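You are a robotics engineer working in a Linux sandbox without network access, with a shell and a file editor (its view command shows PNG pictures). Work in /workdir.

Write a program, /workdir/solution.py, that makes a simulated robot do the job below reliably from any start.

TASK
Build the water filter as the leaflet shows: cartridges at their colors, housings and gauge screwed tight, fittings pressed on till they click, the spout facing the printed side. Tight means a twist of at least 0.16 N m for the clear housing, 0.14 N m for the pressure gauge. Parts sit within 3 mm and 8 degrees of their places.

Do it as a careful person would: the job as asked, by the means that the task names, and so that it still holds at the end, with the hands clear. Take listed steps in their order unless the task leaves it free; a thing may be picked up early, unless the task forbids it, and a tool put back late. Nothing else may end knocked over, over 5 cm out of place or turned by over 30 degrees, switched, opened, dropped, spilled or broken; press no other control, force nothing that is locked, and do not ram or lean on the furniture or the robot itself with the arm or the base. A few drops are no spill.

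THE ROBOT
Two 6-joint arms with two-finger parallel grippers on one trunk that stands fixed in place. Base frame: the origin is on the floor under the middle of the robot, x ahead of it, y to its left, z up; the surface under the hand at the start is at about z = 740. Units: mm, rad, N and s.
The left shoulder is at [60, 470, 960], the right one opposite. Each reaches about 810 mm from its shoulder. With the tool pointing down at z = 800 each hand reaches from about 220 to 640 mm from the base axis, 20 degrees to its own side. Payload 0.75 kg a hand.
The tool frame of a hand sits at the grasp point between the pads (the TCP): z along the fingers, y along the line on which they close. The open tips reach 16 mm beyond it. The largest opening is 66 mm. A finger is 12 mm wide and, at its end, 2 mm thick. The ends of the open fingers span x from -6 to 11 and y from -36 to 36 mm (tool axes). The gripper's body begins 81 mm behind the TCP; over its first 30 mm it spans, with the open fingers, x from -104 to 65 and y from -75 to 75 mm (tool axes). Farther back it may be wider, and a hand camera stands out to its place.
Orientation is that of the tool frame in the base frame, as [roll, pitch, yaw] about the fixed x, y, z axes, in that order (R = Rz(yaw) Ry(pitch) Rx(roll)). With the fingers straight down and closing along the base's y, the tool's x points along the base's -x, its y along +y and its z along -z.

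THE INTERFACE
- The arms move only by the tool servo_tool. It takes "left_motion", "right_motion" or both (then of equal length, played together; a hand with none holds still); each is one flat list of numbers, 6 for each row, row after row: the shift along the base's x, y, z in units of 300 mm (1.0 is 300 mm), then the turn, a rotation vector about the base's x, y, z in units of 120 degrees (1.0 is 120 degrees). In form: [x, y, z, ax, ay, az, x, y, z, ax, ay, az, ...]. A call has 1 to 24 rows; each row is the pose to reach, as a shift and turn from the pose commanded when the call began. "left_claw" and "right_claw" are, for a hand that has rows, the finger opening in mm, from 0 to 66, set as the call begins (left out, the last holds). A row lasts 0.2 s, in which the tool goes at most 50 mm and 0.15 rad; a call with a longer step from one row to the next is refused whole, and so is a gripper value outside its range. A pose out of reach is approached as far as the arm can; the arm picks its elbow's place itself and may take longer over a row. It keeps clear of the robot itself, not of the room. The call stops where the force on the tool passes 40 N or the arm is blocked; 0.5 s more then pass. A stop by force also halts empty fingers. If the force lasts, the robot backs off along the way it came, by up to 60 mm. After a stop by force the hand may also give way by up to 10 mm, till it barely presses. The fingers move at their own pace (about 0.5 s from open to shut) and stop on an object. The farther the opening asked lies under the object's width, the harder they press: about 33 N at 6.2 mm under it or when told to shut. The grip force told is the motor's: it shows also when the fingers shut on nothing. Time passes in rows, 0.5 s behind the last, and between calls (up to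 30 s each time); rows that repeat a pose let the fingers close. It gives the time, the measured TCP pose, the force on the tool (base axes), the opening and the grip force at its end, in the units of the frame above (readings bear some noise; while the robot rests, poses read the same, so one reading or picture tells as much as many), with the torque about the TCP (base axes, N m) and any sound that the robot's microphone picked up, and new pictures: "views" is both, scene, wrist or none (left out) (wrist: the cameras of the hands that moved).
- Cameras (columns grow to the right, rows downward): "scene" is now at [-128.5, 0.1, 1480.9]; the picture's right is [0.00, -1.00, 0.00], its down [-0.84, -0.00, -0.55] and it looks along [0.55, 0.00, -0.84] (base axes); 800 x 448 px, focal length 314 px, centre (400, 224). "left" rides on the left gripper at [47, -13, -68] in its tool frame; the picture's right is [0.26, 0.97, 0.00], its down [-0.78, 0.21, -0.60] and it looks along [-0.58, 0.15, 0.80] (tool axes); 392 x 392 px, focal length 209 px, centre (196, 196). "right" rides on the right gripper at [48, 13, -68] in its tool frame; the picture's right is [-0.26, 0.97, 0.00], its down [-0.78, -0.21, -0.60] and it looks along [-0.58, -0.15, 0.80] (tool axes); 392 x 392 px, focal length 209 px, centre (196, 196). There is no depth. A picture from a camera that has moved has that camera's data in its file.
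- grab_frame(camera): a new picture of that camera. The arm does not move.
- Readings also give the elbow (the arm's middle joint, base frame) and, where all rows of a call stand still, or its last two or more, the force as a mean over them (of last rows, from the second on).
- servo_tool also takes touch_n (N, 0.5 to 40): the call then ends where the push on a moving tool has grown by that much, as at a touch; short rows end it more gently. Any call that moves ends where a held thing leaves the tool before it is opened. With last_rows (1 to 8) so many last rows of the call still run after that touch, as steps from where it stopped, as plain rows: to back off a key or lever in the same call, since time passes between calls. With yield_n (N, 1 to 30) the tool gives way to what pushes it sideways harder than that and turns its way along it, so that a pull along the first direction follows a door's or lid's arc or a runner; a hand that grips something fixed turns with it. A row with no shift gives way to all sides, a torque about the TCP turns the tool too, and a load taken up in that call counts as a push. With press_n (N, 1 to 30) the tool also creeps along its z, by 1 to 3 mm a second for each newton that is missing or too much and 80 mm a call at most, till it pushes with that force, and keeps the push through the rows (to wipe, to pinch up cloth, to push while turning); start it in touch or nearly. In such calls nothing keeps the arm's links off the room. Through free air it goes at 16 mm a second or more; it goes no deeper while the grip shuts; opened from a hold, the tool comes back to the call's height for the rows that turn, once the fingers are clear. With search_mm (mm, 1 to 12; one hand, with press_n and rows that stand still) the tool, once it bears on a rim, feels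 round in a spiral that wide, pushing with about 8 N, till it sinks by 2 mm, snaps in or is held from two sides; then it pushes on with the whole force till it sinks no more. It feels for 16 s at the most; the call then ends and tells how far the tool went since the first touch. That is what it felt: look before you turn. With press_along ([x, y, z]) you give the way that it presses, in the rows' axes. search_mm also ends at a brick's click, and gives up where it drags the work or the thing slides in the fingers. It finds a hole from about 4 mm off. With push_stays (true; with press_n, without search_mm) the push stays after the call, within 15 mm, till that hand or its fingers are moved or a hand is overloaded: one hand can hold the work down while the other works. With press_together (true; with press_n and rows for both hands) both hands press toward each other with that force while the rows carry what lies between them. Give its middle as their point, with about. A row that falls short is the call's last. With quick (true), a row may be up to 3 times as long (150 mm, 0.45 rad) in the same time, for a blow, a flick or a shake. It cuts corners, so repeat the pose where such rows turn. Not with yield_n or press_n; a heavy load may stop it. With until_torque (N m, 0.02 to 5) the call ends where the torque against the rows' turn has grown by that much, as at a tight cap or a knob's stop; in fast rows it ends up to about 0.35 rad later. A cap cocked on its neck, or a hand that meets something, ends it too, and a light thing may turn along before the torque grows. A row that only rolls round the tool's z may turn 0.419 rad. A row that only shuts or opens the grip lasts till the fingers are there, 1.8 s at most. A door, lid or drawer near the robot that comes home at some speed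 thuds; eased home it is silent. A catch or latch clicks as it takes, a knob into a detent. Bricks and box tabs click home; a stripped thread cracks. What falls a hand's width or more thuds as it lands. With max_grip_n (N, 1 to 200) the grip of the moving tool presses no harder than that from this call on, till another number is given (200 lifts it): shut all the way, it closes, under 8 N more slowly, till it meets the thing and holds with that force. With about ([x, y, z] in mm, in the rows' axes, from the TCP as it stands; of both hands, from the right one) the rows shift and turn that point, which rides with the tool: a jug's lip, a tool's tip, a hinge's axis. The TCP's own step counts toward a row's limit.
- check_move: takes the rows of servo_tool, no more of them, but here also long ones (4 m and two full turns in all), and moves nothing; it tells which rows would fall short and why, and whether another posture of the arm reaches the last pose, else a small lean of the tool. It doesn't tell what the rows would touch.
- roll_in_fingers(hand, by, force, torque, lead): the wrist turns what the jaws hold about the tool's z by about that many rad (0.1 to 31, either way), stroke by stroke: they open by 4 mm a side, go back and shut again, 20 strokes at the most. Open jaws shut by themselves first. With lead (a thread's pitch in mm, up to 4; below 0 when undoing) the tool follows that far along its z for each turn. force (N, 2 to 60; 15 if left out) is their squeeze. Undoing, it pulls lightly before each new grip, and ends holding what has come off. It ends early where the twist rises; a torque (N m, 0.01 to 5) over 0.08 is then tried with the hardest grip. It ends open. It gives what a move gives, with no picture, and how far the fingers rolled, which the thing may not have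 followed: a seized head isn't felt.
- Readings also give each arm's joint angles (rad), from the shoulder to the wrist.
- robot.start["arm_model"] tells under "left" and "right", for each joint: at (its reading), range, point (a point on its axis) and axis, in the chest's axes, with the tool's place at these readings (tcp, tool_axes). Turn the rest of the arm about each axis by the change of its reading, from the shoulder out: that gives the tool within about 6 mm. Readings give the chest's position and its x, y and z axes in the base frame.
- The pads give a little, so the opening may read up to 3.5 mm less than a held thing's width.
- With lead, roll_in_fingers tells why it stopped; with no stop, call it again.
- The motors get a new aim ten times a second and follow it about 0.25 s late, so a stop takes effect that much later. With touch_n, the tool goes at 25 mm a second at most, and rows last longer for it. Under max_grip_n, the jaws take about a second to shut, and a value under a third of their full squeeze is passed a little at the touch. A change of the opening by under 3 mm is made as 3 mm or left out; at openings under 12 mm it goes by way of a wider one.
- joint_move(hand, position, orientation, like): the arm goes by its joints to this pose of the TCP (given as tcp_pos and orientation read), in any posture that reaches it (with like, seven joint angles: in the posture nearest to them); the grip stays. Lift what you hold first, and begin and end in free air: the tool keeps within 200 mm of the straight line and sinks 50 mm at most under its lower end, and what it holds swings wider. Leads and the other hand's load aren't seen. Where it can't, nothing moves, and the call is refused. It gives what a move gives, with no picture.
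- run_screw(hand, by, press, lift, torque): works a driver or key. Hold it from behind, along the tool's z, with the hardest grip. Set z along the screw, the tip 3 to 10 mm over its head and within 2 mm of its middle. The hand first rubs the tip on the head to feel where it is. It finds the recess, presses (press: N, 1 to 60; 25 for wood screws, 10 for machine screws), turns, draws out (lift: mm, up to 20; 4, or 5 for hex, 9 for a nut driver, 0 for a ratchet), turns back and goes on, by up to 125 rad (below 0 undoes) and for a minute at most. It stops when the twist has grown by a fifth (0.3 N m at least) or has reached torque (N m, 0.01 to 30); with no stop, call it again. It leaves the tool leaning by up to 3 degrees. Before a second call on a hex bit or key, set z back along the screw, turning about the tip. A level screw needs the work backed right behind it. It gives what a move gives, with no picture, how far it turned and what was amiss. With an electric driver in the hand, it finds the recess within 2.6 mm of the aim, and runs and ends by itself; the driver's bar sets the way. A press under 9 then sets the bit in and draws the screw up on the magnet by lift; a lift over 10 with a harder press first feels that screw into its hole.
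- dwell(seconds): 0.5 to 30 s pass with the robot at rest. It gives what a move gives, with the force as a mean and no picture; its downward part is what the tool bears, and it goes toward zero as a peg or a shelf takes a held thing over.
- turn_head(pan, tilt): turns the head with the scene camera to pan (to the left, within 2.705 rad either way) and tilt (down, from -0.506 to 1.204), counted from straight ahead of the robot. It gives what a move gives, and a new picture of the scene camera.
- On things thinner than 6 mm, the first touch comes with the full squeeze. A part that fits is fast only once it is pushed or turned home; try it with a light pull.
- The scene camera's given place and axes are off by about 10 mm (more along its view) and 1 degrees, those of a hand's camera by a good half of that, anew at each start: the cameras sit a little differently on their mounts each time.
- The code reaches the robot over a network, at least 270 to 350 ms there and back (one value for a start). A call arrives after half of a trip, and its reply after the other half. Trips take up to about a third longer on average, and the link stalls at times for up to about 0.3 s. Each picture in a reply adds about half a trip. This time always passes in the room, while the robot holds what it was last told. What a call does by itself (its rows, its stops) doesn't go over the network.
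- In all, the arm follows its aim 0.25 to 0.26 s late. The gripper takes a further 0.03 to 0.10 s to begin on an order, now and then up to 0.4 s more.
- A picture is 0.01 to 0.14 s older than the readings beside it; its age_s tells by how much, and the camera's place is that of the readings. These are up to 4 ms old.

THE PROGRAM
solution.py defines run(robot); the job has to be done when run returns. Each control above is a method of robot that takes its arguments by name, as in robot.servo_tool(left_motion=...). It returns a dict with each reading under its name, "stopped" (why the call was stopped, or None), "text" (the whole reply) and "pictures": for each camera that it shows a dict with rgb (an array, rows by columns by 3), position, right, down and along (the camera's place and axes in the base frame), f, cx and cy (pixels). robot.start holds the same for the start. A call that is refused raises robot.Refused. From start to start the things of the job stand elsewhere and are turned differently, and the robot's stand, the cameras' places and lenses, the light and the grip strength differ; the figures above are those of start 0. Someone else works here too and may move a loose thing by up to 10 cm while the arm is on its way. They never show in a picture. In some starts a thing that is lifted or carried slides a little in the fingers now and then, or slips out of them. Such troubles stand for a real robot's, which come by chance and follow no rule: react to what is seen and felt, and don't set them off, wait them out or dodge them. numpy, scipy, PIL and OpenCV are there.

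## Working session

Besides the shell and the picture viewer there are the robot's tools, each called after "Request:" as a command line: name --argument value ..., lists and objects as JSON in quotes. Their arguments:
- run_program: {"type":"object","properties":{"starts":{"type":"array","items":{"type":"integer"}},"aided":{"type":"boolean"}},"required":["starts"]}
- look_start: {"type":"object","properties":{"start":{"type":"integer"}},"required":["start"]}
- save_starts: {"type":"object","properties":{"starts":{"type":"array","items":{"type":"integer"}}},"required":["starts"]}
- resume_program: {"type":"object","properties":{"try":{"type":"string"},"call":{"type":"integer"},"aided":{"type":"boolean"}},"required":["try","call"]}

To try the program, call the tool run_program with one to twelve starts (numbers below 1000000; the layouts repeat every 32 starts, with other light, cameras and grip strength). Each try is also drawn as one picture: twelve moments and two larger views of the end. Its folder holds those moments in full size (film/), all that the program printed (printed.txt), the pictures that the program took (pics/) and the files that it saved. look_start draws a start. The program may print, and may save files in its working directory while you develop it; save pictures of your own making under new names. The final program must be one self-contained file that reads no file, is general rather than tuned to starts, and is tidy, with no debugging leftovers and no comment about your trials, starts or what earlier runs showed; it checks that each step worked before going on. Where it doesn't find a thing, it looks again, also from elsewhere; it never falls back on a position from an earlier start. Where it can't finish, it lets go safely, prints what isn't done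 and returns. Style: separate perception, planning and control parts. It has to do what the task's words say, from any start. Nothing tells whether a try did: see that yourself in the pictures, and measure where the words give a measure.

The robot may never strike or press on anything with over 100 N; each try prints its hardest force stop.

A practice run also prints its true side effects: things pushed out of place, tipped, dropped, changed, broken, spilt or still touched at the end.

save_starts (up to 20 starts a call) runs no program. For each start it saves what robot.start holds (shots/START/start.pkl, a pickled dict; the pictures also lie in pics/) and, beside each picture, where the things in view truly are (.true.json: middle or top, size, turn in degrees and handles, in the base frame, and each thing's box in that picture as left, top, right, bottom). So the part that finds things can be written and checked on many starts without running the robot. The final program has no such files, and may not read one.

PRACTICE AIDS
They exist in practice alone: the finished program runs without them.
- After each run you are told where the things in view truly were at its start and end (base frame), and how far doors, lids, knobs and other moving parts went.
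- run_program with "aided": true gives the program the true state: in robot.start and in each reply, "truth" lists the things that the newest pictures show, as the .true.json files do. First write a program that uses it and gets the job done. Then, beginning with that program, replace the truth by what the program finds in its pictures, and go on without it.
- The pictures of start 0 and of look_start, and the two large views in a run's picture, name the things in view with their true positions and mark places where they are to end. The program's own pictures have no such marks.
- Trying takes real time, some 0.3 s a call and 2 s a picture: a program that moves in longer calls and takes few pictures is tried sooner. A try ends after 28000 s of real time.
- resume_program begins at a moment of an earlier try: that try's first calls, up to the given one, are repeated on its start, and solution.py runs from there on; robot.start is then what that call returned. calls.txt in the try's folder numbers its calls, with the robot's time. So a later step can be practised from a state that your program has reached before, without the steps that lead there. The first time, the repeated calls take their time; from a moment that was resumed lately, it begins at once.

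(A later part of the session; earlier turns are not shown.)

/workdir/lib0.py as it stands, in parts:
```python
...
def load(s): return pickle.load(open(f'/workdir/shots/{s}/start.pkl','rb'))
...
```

View /workdir/v/a.png

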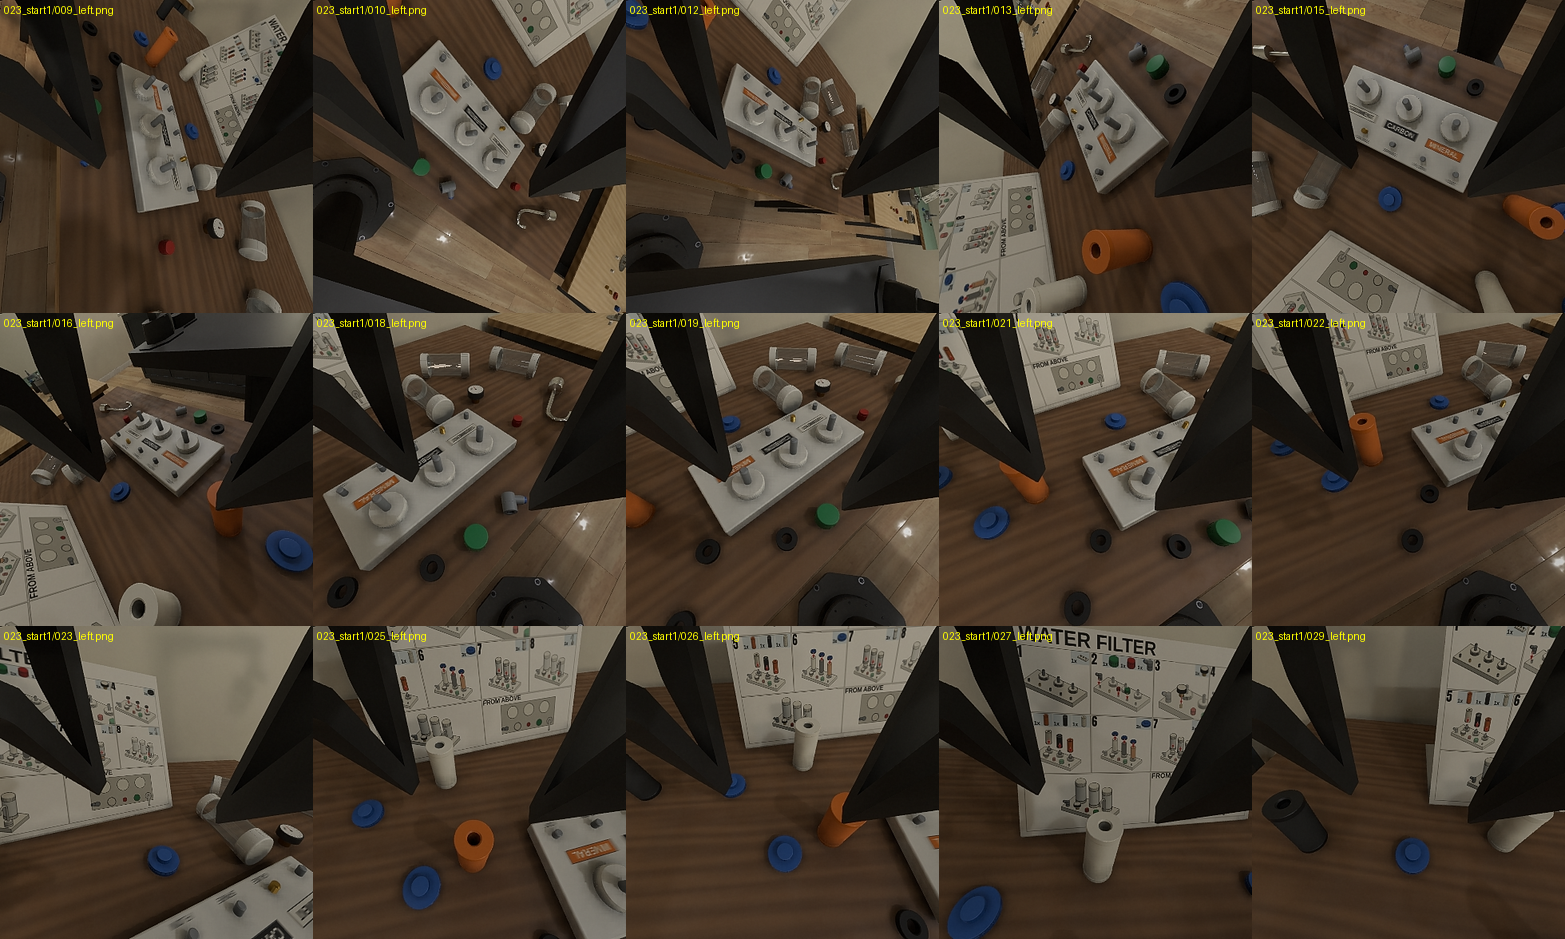

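Request:
run_program --starts '[2,3,4,5,6,7,8,9,10,11,12,13]' --aided true

```text
start 2: the program ran to its end; ended at 115 s after 38 calls; force stops 0; side effects: none; picture: runs/024_start2/film.png
truly, at the start (base frame, mm): filter base middle [483.0, 32.0, 775.0], turned -11.0 degrees; rubber seal middle [337.0, 189.0, 744.0], turned 138.0 degrees; white cartridge middle [437.0, 535.0, 785.0], turned 54.0 degrees; blue centering cap middle [479.0, 275.0, 748.0], turned 50.0 degrees; rubber seal middle [399.0, 189.0, 744.0], turned 178.0 degrees; black cartridge middle [661.0, 556.0, 785.0], turned -9.0 degrees; blue centering cap middle [363.0, 299.0, 748.0], turned 68.0 degrees; rubber seal middle [547.0, 668.0, 744.0], turned 33.0 degrees; orange cartridge middle [619.0, 349.0, 785.0], turned 136.0 degrees; blue centering cap middle [323.0, 569.0, 748.0], turned -141.0 degrees; inlet elbow middle [459.0, 207.0, 749.0], turned -16.0 degrees; red port cap middle [292.0, -270.0, 749.0], turned -154.0 degrees; green flow knob middle [323.0, -192.0, 751.0], turned -170.0 degrees; pressure gauge middle [435.0, -111.0, 756.0], turned -16.0 degrees; clear housing middle [706.0, -150.0, 768.0], turned 137.0 degrees; clear housing middle [545.0, -154.0, 768.0], turned -75.0 degrees
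truly, at the end (base frame, mm): filter base middle [483.0, 32.0, 775.0], turned -11.0 degrees; rubber seal middle [337.0, 189.0, 744.0], turned 138.0 degrees; white cartridge middle [437.0, 535.0, 785.0], turned 54.0 degrees; blue centering cap middle [479.0, 275.0, 748.0], turned 50.0 degrees; rubber seal middle [399.0, 189.0, 744.0], turned 178.0 degrees; black cartridge middle [661.0, 556.0, 785.0], turned -9.0 degrees; blue centering cap middle [363.0, 299.0, 748.0], turned 68.0 degrees; rubber seal middle [547.0, 668.0, 744.0], turned 33.0 degrees; orange cartridge middle [619.0, 349.0, 785.0], turned 136.0 degrees; blue centering cap middle [323.0, 569.0, 748.0], turned -141.0 degrees; inlet elbow middle [459.0, 207.0, 749.0], turned -16.0 degrees; red port cap middle [292.0, -270.0, 749.0], turned -154.0 degrees; green flow knob middle [323.0, -192.0, 751.0], turned -170.0 degrees; pressure gauge middle [435.0, -111.0, 756.0], turned -16.0 degrees; clear housing middle [706.0, -150.0, 768.0], turned 137.0 degrees; clear housing middle [545.0, -154.0, 768.0], turned -75.0 degrees

start 3: the program ran to its end; ended at 115 s after 37 calls; force stops 0; side effects: none; picture: runs/024_start3/film.png
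truly, at the start (base frame, mm): filter base middle [429.0, -41.0, 775.0], turned 175.0 degrees; rubber seal middle [589.0, 182.0, 744.0], turned -179.0 degrees; white cartridge middle [389.0, 231.0, 785.0], turned -54.0 degrees; blue centering cap middle [269.0, 103.0, 748.0], turned 14.0 degrees; rubber seal middle [426.0, 349.0, 744.0], turned -48.0 degrees; black cartridge middle [266.0, 304.0, 785.0], turned 88.0 degrees; blue centering cap middle [523.0, 255.0, 748.0], turned -27.0 degrees; rubber seal middle [272.0, 230.0, 744.0], turned 73.0 degrees; orange cartridge middle [497.0, 165.0, 785.0], turned -12.0 degrees; blue centering cap middle [518.0, 345.0, 748.0], turned -41.0 degrees; inlet elbow middle [361.0, -155.0, 749.0], turned -10.0 degrees; red port cap middle [245.0, -256.0, 749.0], turned 28.0 degrees; green flow knob middle [288.0, -187.0, 751.0], turned -142.0 degrees; pressure gauge middle [502.0, -337.0, 756.0], turned -65.0 degrees; clear housing middle [554.0, -209.0, 768.0], turned 50.0 degrees; clear housing middle [651.0, -329.0, 768.0], turned -170.0 degrees
truly, at the end (base frame, mm): filter base middle [429.0, -41.0, 775.0], turned 175.0 degrees; white cartridge middle [389.0, 231.0, 785.0], turned -54.0 degrees; blue centering cap middle [269.0, 103.0, 748.0], turned 14.0 degrees; rubber seal middle [426.0, 349.0, 744.0], turned -48.0 degrees; black cartridge middle [266.0, 304.0, 785.0], turned 88.0 degrees; blue centering cap middle [523.0, 255.0, 748.0], turned -27.0 degrees; rubber seal middle [272.0, 230.0, 744.0], turned 73.0 degrees; orange cartridge middle [497.0, 165.0, 785.0], turned -12.0 degrees; blue centering cap middle [518.0, 345.0, 748.0], turned -41.0 degrees; inlet elbow middle [361.0, -155.0, 749.0], turned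 -10.0 degrees; red port cap middle [245.0, -256.0, 749.0], turned 28.0 degrees; green flow knob middle [288.0, -187.0, 751.0], turned -142.0 degrees; pressure gauge middle [502.0, -337.0, 756.0], turned -65.0 degrees; clear housing middle [554.0, -209.0, 768.0], turned 50.0 degrees; clear housing middle [651.0, -329.0, 768.0], turned -170.0 degrees; clear housing middle [591.0, -437.0, 768.0], turned 156.0 degrees

start 4: the program ran to its end; ended at 108 s after 36 calls; force stops 0; side effects: none; picture: runs/024_start4/film.png
truly, at the start (base frame, mm): filter base middle [523.0, 120.0, 775.0], turned -92.0 degrees; rubber seal middle [657.0, 518.0, 744.0], turned 173.0 degrees; white cartridge middle [343.0, 369.0, 785.0], turned 178.0 degrees; blue centering cap middle [522.0, 448.0, 748.0], turned 21.0 degrees; rubber seal middle [437.0, 370.0, 744.0], turned 133.0 degrees; black cartridge middle [395.0, 479.0, 785.0], turned 2.0 degrees; blue centering cap middle [390.0, 236.0, 748.0], turned -153.0 degrees; rubber seal middle [313.0, 219.0, 744.0], turned 38.0 degrees; orange cartridge middle [542.0, 321.0, 785.0], turned 146.0 degrees; blue centering cap middle [359.0, 554.0, 748.0], turned -95.0 degrees; inlet elbow middle [354.0, 77.0, 749.0], turned -113.0 degrees; red port cap middle [587.0, -379.0, 749.0], turned -92.0 degrees; green flow knob middle [587.0, -269.0, 751.0], turned 177.0 degrees; pressure gauge middle [390.0, -101.0, 756.0], turned 74.0 degrees; clear housing middle [537.0, -83.0, 768.0], turned 175.0 degrees; clear housing middle [684.0, -195.0, 768.0], turned 58.0 degrees
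truly, at the end (base frame, mm): filter base middle [523.0, 120.0, 775.0], turned -92.0 degrees; rubber seal middle [657.0, 518.0, 744.0], turned 173.0 degrees; white cartridge middle [343.0, 369.0, 785.0], turned 178.0 degrees; blue centering cap middle [522.0, 448.0, 748.0], turned 21.0 degrees; rubber seal middle [437.0, 370.0, 744.0], turned 133.0 degrees; black cartridge middle [395.0, 479.0, 785.0], turned 2.0 degrees; blue centering cap middle [390.0, 236.0, 748.0], turned -153.0 degrees; rubber seal middle [313.0, 219.0, 744.0], turned 38.0 degrees; orange cartridge middle [542.0, 321.0, 785.0], turned 146.0 degrees; blue centering cap middle [359.0, 554.0, 748.0], turned -95.0 degrees; inlet elbow middle [354.0, 77.0, 749.0], turned -113.0 degrees; red port cap middle [587.0, -379.0, 749.0], turned -92.0 degrees; green flow knob middle [587.0, -269.0, 751.0], turned 177.0 degrees; pressure gauge middle [390.0, -101.0, 756.0], turned 74.0 degrees; clear housing middle [537.0, -83.0, 768.0], turned 175.0 degrees; clear housing middle [684.0, -195.0, 768.0], turned 58.0 degrees

start 5: the program ran to its end; ended at 118 s after 36 calls; force stops 0; side effects: none; picture: runs/024_start5/film.png
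truly, at the start (base frame, mm): filter base middle [498.0, 158.0, 775.0], turned 88.0 degrees; rubber seal middle [306.0, 224.0, 744.0], turned -114.0 degrees; white cartridge middle [578.0, 425.0, 785.0], turned 167.0 degrees; blue centering cap middle [426.0, 389.0, 748.0], turned -157.0 degrees; rubber seal middle [341.0, 329.0, 744.0], turned 37.0 degrees; black cartridge middle [668.0, 489.0, 785.0], turned 129.0 degrees; blue centering cap middle [373.0, 159.0, 748.0], turned 98.0 degrees; rubber seal middle [336.0, 428.0, 744.0], turned 52.0 degrees; orange cartridge middle [661.0, 291.0, 785.0], turned 37.0 degrees; blue centering cap middle [382.0, 543.0, 748.0], turned 109.0 degrees; inlet elbow middle [292.0, 95.0, 749.0], turned 75.0 degrees; red port cap middle [371.0, 74.0, 749.0], turned 23.0 degrees; green flow knob middle [379.0, -3.0, 751.0], turned 65.0 degrees; pressure gauge middle [403.0, -75.0, 756.0], turned -178.0 degrees; clear housing middle [587.0, -69.0, 768.0], turned -158.0 degrees; clear housing middle [644.0, -173.0, 768.0], turned 175.0 degrees
truly, at the end (base frame, mm): filter base middle [498.0, 158.0, 775.0], turned 88.0 degrees; rubber seal middle [306.0, 224.0, 744.0], turned -114.0 degrees; white cartridge middle [578.0, 425.0, 785.0], turned 167.0 degrees; blue centering cap middle [426.0, 389.0, 748.0], turned -157.0 degrees; rubber seal middle [341.0, 329.0, 744.0], turned 37.0 degrees; black cartridge middle [668.0, 489.0, 785.0], turned 129.0 degrees; blue centering cap middle [373.0, 159.0, 748.0], turned 98.0 degrees; rubber seal middle [336.0, 428.0, 744.0], turned 52.0 degrees; orange cartridge middle [661.0, 291.0, 785.0], turned 37.0 degrees; blue centering cap middle [382.0, 543.0, 748.0], turned 109.0 degrees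; inlet elbow middle [292.0, 95.0, 749.0], turned 75.0 degrees; red port cap middle [371.0, 74.0, 749.0], turned 23.0 degrees; green flow knob middle [379.0, -3.0, 751.0], turned 65.0 degrees; pressure gauge middle [403.0, -75.0, 756.0], turned -178.0 degrees; clear housing middle [587.0, -69.0, 768.0], turned -158.0 degrees; clear housing middle [644.0, -173.0, 768.0], turned 175.0 degrees

start 6: the program ran to its end; ended at 110 s after 36 calls; force stops 0; side effects: none; picture: runs/024_start6/film.png
truly, at the start (base frame, mm): filter base middle [370.0, -18.0, 775.0], turned 120.0 degrees; rubber seal middle [370.0, 363.0, 744.0], turned -166.0 degrees; white cartridge middle [366.0, 208.0, 785.0], turned -15.0 degrees; blue centering cap middle [281.0, 256.0, 748.0], turned 158.0 degrees; rubber seal middle [347.0, 288.0, 744.0], turned -158.0 degrees; black cartridge middle [507.0, 336.0, 785.0], turned 95.0 degrees; blue centering cap middle [461.0, 193.0, 748.0], turned 64.0 degrees; rubber seal middle [470.0, 469.0, 744.0], turned 118.0 degrees; orange cartridge middle [585.0, 136.0, 785.0], turned 163.0 degrees; blue centering cap middle [629.0, 341.0, 748.0], turned -168.0 degrees; inlet elbow middle [262.0, -286.0, 749.0], turned 101.0 degrees; red port cap middle [360.0, -450.0, 749.0], turned 6.0 degrees; green flow knob middle [485.0, -419.0, 751.0], turned 44.0 degrees; pressure gauge middle [326.0, -313.0, 756.0], turned -70.0 degrees; clear housing middle [547.0, -230.0, 768.0], turned 0.0 degrees; clear housing middle [498.0, -310.0, 768.0], turned 167.0 degrees
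truly, at the end (base frame, mm): filter base middle [370.0, -18.0, 775.0], turned 120.0 degrees; rubber seal middle [370.0, 363.0, 744.0], turned -166.0 degrees; white cartridge middle [366.0, 208.0, 785.0], turned -15.0 degrees; blue centering cap middle [281.0, 256.0, 748.0], turned 158.0 degrees; rubber seal middle [347.0, 288.0, 744.0], turned -158.0 degrees; black cartridge middle [507.0, 336.0, 785.0], turned 95.0 degrees; blue centering cap middle [461.0, 193.0, 748.0], turned 64.0 degrees; rubber seal middle [470.0, 469.0, 744.0], turned 118.0 degrees; orange cartridge middle [585.0, 136.0, 785.0], turned 163.0 degrees; blue centering cap middle [629.0, 341.0, 748.0], turned -168.0 degrees; inlet elbow middle [262.0, -286.0, 749.0], turned 101.0 degrees; red port cap middle [360.0, -450.0, 749.0], turned 6.0 degrees; green flow knob middle [485.0, -419.0, 751.0], turned 44.0 degrees; pressure gauge middle [326.0, -313.0, 756.0], turned -70.0 degrees; clear housing middle [547.0, -230.0, 768.0], turned 0.0 degrees; clear housing middle [498.0, -310.0, 768.0], turned 167.0 degrees

start 7: the program ran to its end; ended at 117 s after 37 calls; force stops 0; side effects: none; picture: runs/024_start7/film.png
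truly, at the start (base frame, mm): filter base middle [405.0, 0.0, 775.0], turned -90.0 degrees; rubber seal middle [210.0, -20.0, 744.0], turned -129.0 degrees; white cartridge middle [536.0, 408.0, 785.0], turned -148.0 degrees; blue centering cap middle [279.0, 168.0, 748.0], turned -92.0 degrees; rubber seal middle [531.0, 56.0, 744.0], turned -39.0 degrees; black cartridge middle [395.0, 480.0, 785.0], turned 50.0 degrees; blue centering cap middle [249.0, 53.0, 748.0], turned -30.0 degrees; rubber seal middle [426.0, 308.0, 744.0], turned 46.0 degrees; orange cartridge middle [444.0, 224.0, 785.0], turned -64.0 degrees; blue centering cap middle [362.0, 215.0, 748.0], turned 117.0 degrees; inlet elbow middle [261.0, -419.0, 749.0], turned 130.0 degrees; red port cap middle [271.0, -88.0, 749.0], turned -156.0 degrees; green flow knob middle [237.0, -156.0, 751.0], turned -91.0 degrees; pressure gauge middle [379.0, -280.0, 756.0], turned 125.0 degrees; clear housing middle [477.0, -238.0, 768.0], turned 79.0 degrees; clear housing middle [603.0, -324.0, 768.0], turned -46.0 degrees
truly, at the end (base frame, mm): filter base middle [405.0, 0.0, 775.0], turned -90.0 degrees; rubber seal middle [210.0, -20.0, 744.0], turned -129.0 degrees; white cartridge middle [536.0, 408.0, 785.0], turned -148.0 degrees; blue centering cap middle [279.0, 168.0, 748.0], turned -92.0 degrees; rubber seal middle [531.0, 56.0, 744.0], turned -39.0 degrees; black cartridge middle [395.0, 480.0, 785.0], turned 50.0 degrees; blue centering cap middle [249.0, 53.0, 748.0], turned -30.0 degrees; rubber seal middle [426.0, 308.0, 744.0], turned 46.0 degrees; orange cartridge middle [444.0, 224.0, 785.0], turned -64.0 degrees; blue centering cap middle [362.0, 215.0, 748.0], turned 117.0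 degrees; inlet elbow middle [261.0, -419.0, 749.0], turned 130.0 degrees; red port cap middle [271.0, -88.0, 749.0], turned -156.0 degrees; green flow knob middle [237.0, -156.0, 751.0], turned -91.0 degrees; pressure gauge middle [379.0, -280.0, 756.0], turned 125.0 degrees; clear housing middle [477.0, -238.0, 768.0], turned 79.0 degrees; clear housing middle [603.0, -324.0, 768.0], turned -46.0 degrees

start 8: the program ran to its end; ended at 111 s after 36 calls; force stops 0; side effects: none; picture: runs/024_start8/film.png
truly, at the start (base frame, mm): filter base middle [491.0, 57.0, 775.0], turned 69.0 degrees; rubber seal middle [566.0, 282.0, 744.0], turned 41.0 degrees; white cartridge middle [485.0, 462.0, 785.0], turned -145.0 degrees; blue centering cap middle [317.0, 204.0, 748.0], turned -58.0 degrees; rubber seal middle [355.0, 334.0, 744.0], turned 176.0 degrees; black cartridge middle [580.0, 454.0, 785.0], turned 36.0 degrees; blue centering cap middle [272.0, 131.0, 748.0], turned 2.0 degrees; rubber seal middle [353.0, 537.0, 744.0], turned -151.0 degrees; orange cartridge middle [536.0, 380.0, 785.0], turned -95.0 degrees; blue centering cap middle [450.0, 577.0, 748.0], turned 34.0 degrees; inlet elbow middle [323.0, -194.0, 749.0], turned -139.0 degrees; red port cap middle [456.0, -394.0, 749.0], turned -125.0 degrees; green flow knob middle [253.0, 49.0, 751.0], turned -13.0 degrees; pressure gauge middle [392.0, -188.0, 756.0], turned 56.0 degrees; clear housing middle [489.0, -167.0, 805.0], turned 11.0 degrees; clear housing middle [639.0, -219.0, 768.0], turned -177.0 degrees
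truly, at the end (base frame, mm): filter base middle [491.0, 57.0, 775.0], turned 69.0 degrees; rubber seal middle [566.0, 282.0, 744.0], turned 41.0 degrees; white cartridge middle [485.0, 462.0, 785.0], turned -145.0 degrees; blue centering cap middle [317.0, 204.0, 748.0], turned -58.0 degrees; rubber seal middle [355.0, 334.0, 744.0], turned 176.0 degrees; black cartridge middle [580.0, 454.0, 785.0], turned 36.0 degrees; blue centering cap middle [272.0, 131.0, 748.0], turned 2.0 degrees; rubber seal middle [353.0, 537.0, 744.0], turned -151.0 degrees; orange cartridge middle [536.0, 380.0, 785.0], turned -95.0 degrees; blue centering cap middle [450.0, 577.0, 748.0], turned 34.0 degrees; inlet elbow middle [323.0, -194.0, 749.0], turned -139.0 degrees; red port cap middle [456.0, -394.0, 749.0], turned -125.0 degrees; green flow knob middle [253.0, 49.0, 751.0], turned -13.0 degrees; pressure gauge middle [392.0, -188.0, 756.0], turned 56.0 degrees; clear housing middle [489.0, -167.0, 805.0], turned 11.0 degrees; clear housing middle [639.0, -219.0, 768.0], turned -177.0 degrees

start 9: the program ran to its end; ended at 112 s after 36 calls; force stops 0; side effects: none; picture: runs/024_start9/film.png
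truly, at the start (base frame, mm): filter base middle [502.0, -12.0, 775.0], turned -176.0 degrees; rubber seal middle [534.0, 296.0, 744.0], turned -33.0 degrees; white cartridge middle [458.0, 320.0, 785.0], turned -48.0 degrees; blue centering cap middle [651.0, 146.0, 748.0], turned -126.0 degrees; rubber seal middle [380.0, 410.0, 744.0], turned 7.0 degrees; black cartridge middle [676.0, 314.0, 785.0], turned -109.0 degrees; blue centering cap middle [753.0, 391.0, 748.0], turned 50.0 degrees; rubber seal middle [643.0, 402.0, 744.0], turned -138.0 degrees; orange cartridge middle [521.0, 171.0, 785.0], turned -18.0 degrees; blue centering cap middle [426.0, 153.0, 748.0], turned 59.0 degrees; inlet elbow middle [690.0, -185.0, 749.0], turned 83.0 degrees; red port cap middle [464.0, -318.0, 749.0], turned 10.0 degrees; green flow knob middle [429.0, -149.0, 751.0], turned 135.0 degrees; pressure gauge middle [408.0, -284.0, 756.0], turned -50.0 degrees; clear housing middle [556.0, -214.0, 768.0], turned 24.0 degrees; clear housing middle [574.0, -311.0, 768.0], turned 3.0 degrees
truly, at the end (base frame, mm): filter base middle [502.0, -12.0, 775.0], turned -176.0 degrees; rubber seal middle [534.0, 296.0, 744.0], turned -33.0 degrees; white cartridge middle [458.0, 320.0, 785.0], turned -48.0 degrees; blue centering cap middle [651.0, 146.0, 748.0], turned -126.0 degrees; rubber seal middle [380.0, 410.0, 744.0], turned 7.0 degrees; black cartridge middle [676.0, 314.0, 785.0], turned -109.0 degrees; blue centering cap middle [753.0, 391.0, 748.0], turned 50.0 degrees; rubber seal middle [643.0, 402.0, 744.0], turned -138.0 degrees; orange cartridge middle [521.0, 171.0, 785.0], turned -18.0 degrees; blue centering cap middle [426.0, 153.0, 748.0], turned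 59.0 degrees; inlet elbow middle [690.0, -185.0, 749.0], turned 83.0 degrees; red port cap middle [464.0, -318.0, 749.0], turned 10.0 degrees; green flow knob middle [429.0, -149.0, 751.0], turned 135.0 degrees; pressure gauge middle [408.0, -284.0, 756.0], turned -50.0 degrees; clear housing middle [556.0, -214.0, 768.0], turned 24.0 degrees; clear housing middle [574.0, -311.0, 768.0], turned 3.0 degrees

start 10: the program ran to its end; ended at 118 s after 38 calls; force stops 0; side effects: none; picture: runs/024_start10/film.png
truly, at the start (base frame, mm): filter base middle [443.0, -2.0, 775.0], turned 106.0 degrees; rubber seal middle [296.0, 280.0, 744.0], turned -107.0 degrees; white cartridge middle [646.0, 243.0, 785.0], turned 107.0 degrees; blue centering cap middle [607.0, -30.0, 748.0], turned -11.0 degrees; rubber seal middle [654.0, 364.0, 744.0], turned -139.0 degrees; black cartridge middle [664.0, 430.0, 785.0], turned 59.0 degrees; blue centering cap middle [581.0, 448.0, 748.0], turned -35.0 degrees; rubber seal middle [359.0, 321.0, 744.0], turned 76.0 degrees; orange cartridge middle [451.0, 286.0, 785.0], turned -110.0 degrees; blue centering cap middle [356.0, 484.0, 748.0], turned -131.0 degrees; inlet elbow middle [482.0, -232.0, 749.0], turned -84.0 degrees; red port cap middle [723.0, -426.0, 749.0], turned 151.0 degrees; green flow knob middle [363.0, -365.0, 751.0], turned 16.0 degrees; pressure gauge middle [375.0, -268.0, 756.0], turned -169.0 degrees; clear housing middle [598.0, -143.0, 805.0], turned -81.0 degrees; clear housing middle [574.0, -338.0, 768.0], turned -49.0 degrees
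truly, at the end (base frame, mm): filter base middle [443.0, -2.0, 775.0], turned 106.0 degrees; rubber seal middle [296.0, 280.0, 744.0], turned -107.0 degrees; white cartridge middle [646.0, 243.0, 785.0], turned 107.0 degrees; blue centering cap middle [607.0, -30.0, 748.0], turned -11.0 degrees; rubber seal middle [654.0, 364.0, 744.0], turned -139.0 degrees; black cartridge middle [664.0, 430.0, 785.0], turned 59.0 degrees; blue centering cap middle [581.0, 448.0, 748.0], turned -35.0 degrees; rubber seal middle [359.0, 321.0, 744.0], turned 76.0 degrees; orange cartridge middle [451.0, 286.0, 785.0], turned -110.0 degrees; blue centering cap middle [356.0, 484.0, 748.0], turned -131.0 degrees; inlet elbow middle [482.0, -232.0, 749.0], turned -84.0 degrees; red port cap middle [723.0, -426.0, 749.0], turned 151.0 degrees; green flow knob middle [363.0, -365.0, 751.0], turned 16.0 degrees; pressure gauge middle [375.0, -268.0, 756.0], turned -169.0 degrees; clear housing middle [598.0, -143.0, 805.0], turned -81.0 degrees; clear housing middle [574.0, -338.0, 768.0], turned -49.0 degrees

start 11: the program ran to its end; ended at 116 s after 37 calls; force stops 0; side effects: none; picture: runs/024_start11/film.png
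truly, at the start (base frame, mm): filter base middle [437.0, 0.0, 775.0], turned -87.0 degrees; rubber seal middle [489.0, 236.0, 744.0], turned -36.0 degrees; white cartridge middle [511.0, 328.0, 785.0], turned -73.0 degrees; blue centering cap middle [294.0, 43.0, 748.0], turned -155.0 degrees; rubber seal middle [360.0, 383.0, 744.0], turned 121.0 degrees; black cartridge middle [643.0, 368.0, 785.0], turned -64.0 degrees; blue centering cap middle [329.0, 311.0, 748.0], turned 173.0 degrees; rubber seal middle [610.0, 206.0, 744.0], turned 156.0 degrees; orange cartridge middle [380.0, 224.0, 785.0], turned 110.0 degrees; blue centering cap middle [437.0, 407.0, 748.0], turned 148.0 degrees; inlet elbow middle [462.0, -448.0, 749.0], turned 168.0 degrees; red port cap middle [315.0, -232.0, 749.0], turned -159.0 degrees; green flow knob middle [298.0, -66.0, 751.0], turned 132.0 degrees; pressure gauge middle [382.0, -241.0, 756.0], turned 165.0 degrees; clear housing middle [559.0, -135.0, 768.0], turned 140.0 degrees; clear housing middle [502.0, -348.0, 768.0], turned 41.0 degrees
truly, at the end (base frame, mm): filter base middle [437.0, 0.0, 775.0], turned -87.0 degrees; rubber seal middle [489.0, 236.0, 744.0], turned -36.0 degrees; white cartridge middle [511.0, 328.0, 785.0], turned -73.0 degrees; blue centering cap middle [294.0, 43.0, 748.0], turned -155.0 degrees; rubber seal middle [360.0, 383.0, 744.0], turned 121.0 degrees; black cartridge middle [643.0, 368.0, 785.0], turned -64.0 degrees; blue centering cap middle [329.0, 311.0, 748.0], turned 173.0 degrees; rubber seal middle [610.0, 206.0, 744.0], turned 156.0 degrees; orange cartridge middle [380.0, 224.0, 785.0], turned 110.0 degrees; blue centering cap middle [437.0, 407.0, 748.0], turned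 148.0 degrees; inlet elbow middle [462.0, -448.0, 749.0], turned 168.0 degrees; red port cap middle [315.0, -232.0, 749.0], turned -159.0 degrees; green flow knob middle [298.0, -66.0, 751.0], turned 132.0 degrees; pressure gauge middle [382.0, -241.0, 756.0], turned 165.0 degrees; clear housing middle [559.0, -135.0, 768.0], turned 140.0 degrees; clear housing middle [502.0, -348.0, 768.0], turned 41.0 degrees

start 12: the program ran to its end; ended at 116 s after 36 calls; force stops 0; side effects: none; picture: runs/024_start12/film.png
truly, at the start (base frame, mm): filter base middle [455.0, 50.0, 775.0], turned -90.0 degrees; rubber seal middle [347.0, -11.0, 744.0], turned 79.0 degrees; white cartridge middle [445.0, 393.0, 785.0], turned 5.0 degrees; blue centering cap middle [596.0, 29.0, 748.0], turned 140.0 degrees; rubber seal middle [258.0, 240.0, 744.0], turned 80.0 degrees; black cartridge middle [632.0, 392.0, 785.0], turned 63.0 degrees; blue centering cap middle [409.0, 481.0, 748.0], turned -38.0 degrees; rubber seal middle [387.0, 366.0, 744.0], turned 141.0 degrees; orange cartridge middle [458.0, 285.0, 785.0], turned -87.0 degrees; blue centering cap middle [285.0, 151.0, 748.0], turned 33.0 degrees; inlet elbow middle [241.0, -100.0, 749.0], turned 78.0 degrees; red port cap middle [260.0, -272.0, 749.0], turned -22.0 degrees; green flow knob middle [661.0, -337.0, 751.0], turned 57.0 degrees; pressure gauge middle [309.0, -212.0, 756.0], turned 94.0 degrees; clear housing middle [527.0, -164.0, 768.0], turned 161.0 degrees; clear housing middle [456.0, -283.0, 768.0], turned -23.0 degrees
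truly, at the end (base frame, mm): filter base middle [455.0, 50.0, 775.0], turned -90.0 degrees; rubber seal middle [347.0, -11.0, 744.0], turned 79.0 degrees; white cartridge middle [445.0, 393.0, 785.0], turned 5.0 degrees; blue centering cap middle [596.0, 29.0, 748.0], turned 140.0 degrees; rubber seal middle [258.0, 240.0, 744.0], turned 80.0 degrees; black cartridge middle [632.0, 392.0, 785.0], turned 63.0 degrees; blue centering cap middle [409.0, 481.0, 748.0], turned -38.0 degrees; rubber seal middle [387.0, 366.0, 744.0], turned 141.0 degrees; orange cartridge middle [458.0, 285.0, 785.0], turned -87.0 degrees; blue centering cap middle [285.0, 151.0, 748.0], turned 33.0 degrees; inlet elbow middle [241.0, -100.0, 749.0], turned 78.0 degrees; red port cap middle [260.0, -272.0, 749.0], turned -22.0 degrees; green flow knob middle [661.0, -337.0, 751.0], turned 57.0 degrees; pressure gauge middle [309.0, -212.0, 756.0], turned 94.0 degrees; clear housing middle [527.0, -164.0, 768.0], turned 161.0 degrees; clear housing middle [456.0, -283.0, 768.0], turned -23.0 degrees

start 13: the program ran to its end; ended at 108 s after 36 calls; force stops 0; side effects: none; picture: runs/024_start13/film.png
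truly, at the start (base frame, mm): filter base middle [505.0, 0.0, 775.0], turned -90.0 degrees; rubber seal middle [378.0, 120.0, 744.0], turned 35.0 degrees; white cartridge middle [529.0, 258.0, 785.0], turned -161.0 degrees; blue centering cap middle [382.0, 7.0, 748.0], turned -123.0 degrees; rubber seal middle [403.0, 200.0, 744.0], turned -11.0 degrees; black cartridge middle [378.0, 386.0, 785.0], turned 106.0 degrees; blue centering cap middle [609.0, 351.0, 748.0], turned 56.0 degrees; rubber seal middle [540.0, 330.0, 744.0], turned -35.0 degrees; orange cartridge middle [629.0, 185.0, 785.0], turned -150.0 degrees; blue centering cap middle [356.0, 493.0, 748.0], turned 4.0 degrees; inlet elbow middle [292.0, -77.0, 749.0], turned 74.0 degrees; red port cap middle [378.0, -189.0, 749.0], turned 29.0 degrees; green flow knob middle [381.0, -253.0, 751.0], turned -82.0 degrees; pressure gauge middle [480.0, -298.0, 756.0], turned -81.0 degrees; clear housing middle [589.0, -224.0, 768.0], turned -116.0 degrees; clear housing middle [499.0, -227.0, 805.0], turned -80.0 degrees
truly, at the end (base frame, mm): filter base middle [505.0, 0.0, 775.0], turned -90.0 degrees; rubber seal middle [378.0, 120.0, 744.0], turned 35.0 degrees; white cartridge middle [529.0, 258.0, 785.0], turned -161.0 degrees; blue centering cap middle [382.0, 7.0, 748.0], turned -123.0 degrees; rubber seal middle [403.0, 200.0, 744.0], turned -11.0 degrees; black cartridge middle [378.0, 386.0, 785.0], turned 106.0 degrees; blue centering cap middle [609.0, 351.0, 748.0], turned 56.0 degrees; rubber seal middle [540.0, 330.0, 744.0], turned -35.0 degrees; orange cartridge middle [629.0, 185.0, 785.0], turned -150.0 degrees; blue centering cap middle [356.0, 493.0, 748.0], turned 4.0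 degrees; inlet elbow middle [292.0, -77.0, 749.0], turned 74.0 degrees; red port cap middle [378.0, -189.0, 749.0], turned 29.0 degrees; green flow knob middle [381.0, -253.0, 751.0], turned -82.0 degrees; pressure gauge middle [480.0, -298.0, 756.0], turned -81.0 degrees; clear housing middle [589.0, -224.0, 768.0], turned -116.0 degrees; clear housing middle [499.0, -227.0, 805.0], turned -80.0 degrees
```

```bash
cd /workdir && python3 - <<'EOF'
import pickle,glob,cv2,numpy as np
ims=[]
for s in range(14):
    L=pickle.load(open(glob.glob(f'runs/02[34]_start{s}/log.pkl')[0],'rb'))
    p=[l for l in L if l['tag']=='scene'][0]['o']['pictures']['scene']
    im=p['rgb'][60:340,70:730,::-1].copy(); cv2.putText(im,f"{s} f{p['f']:.0f}",(4,14),0,.5,(0,255,255)); ims.append(im)
ims.append(np.zeros_like(ims[0]))
cv2.imwrite('v/a.png',np.vstack([np.hstack(ims[i:i+3]) for i in range(0,15,3)]))
EOF
```

```text
(no output)
```

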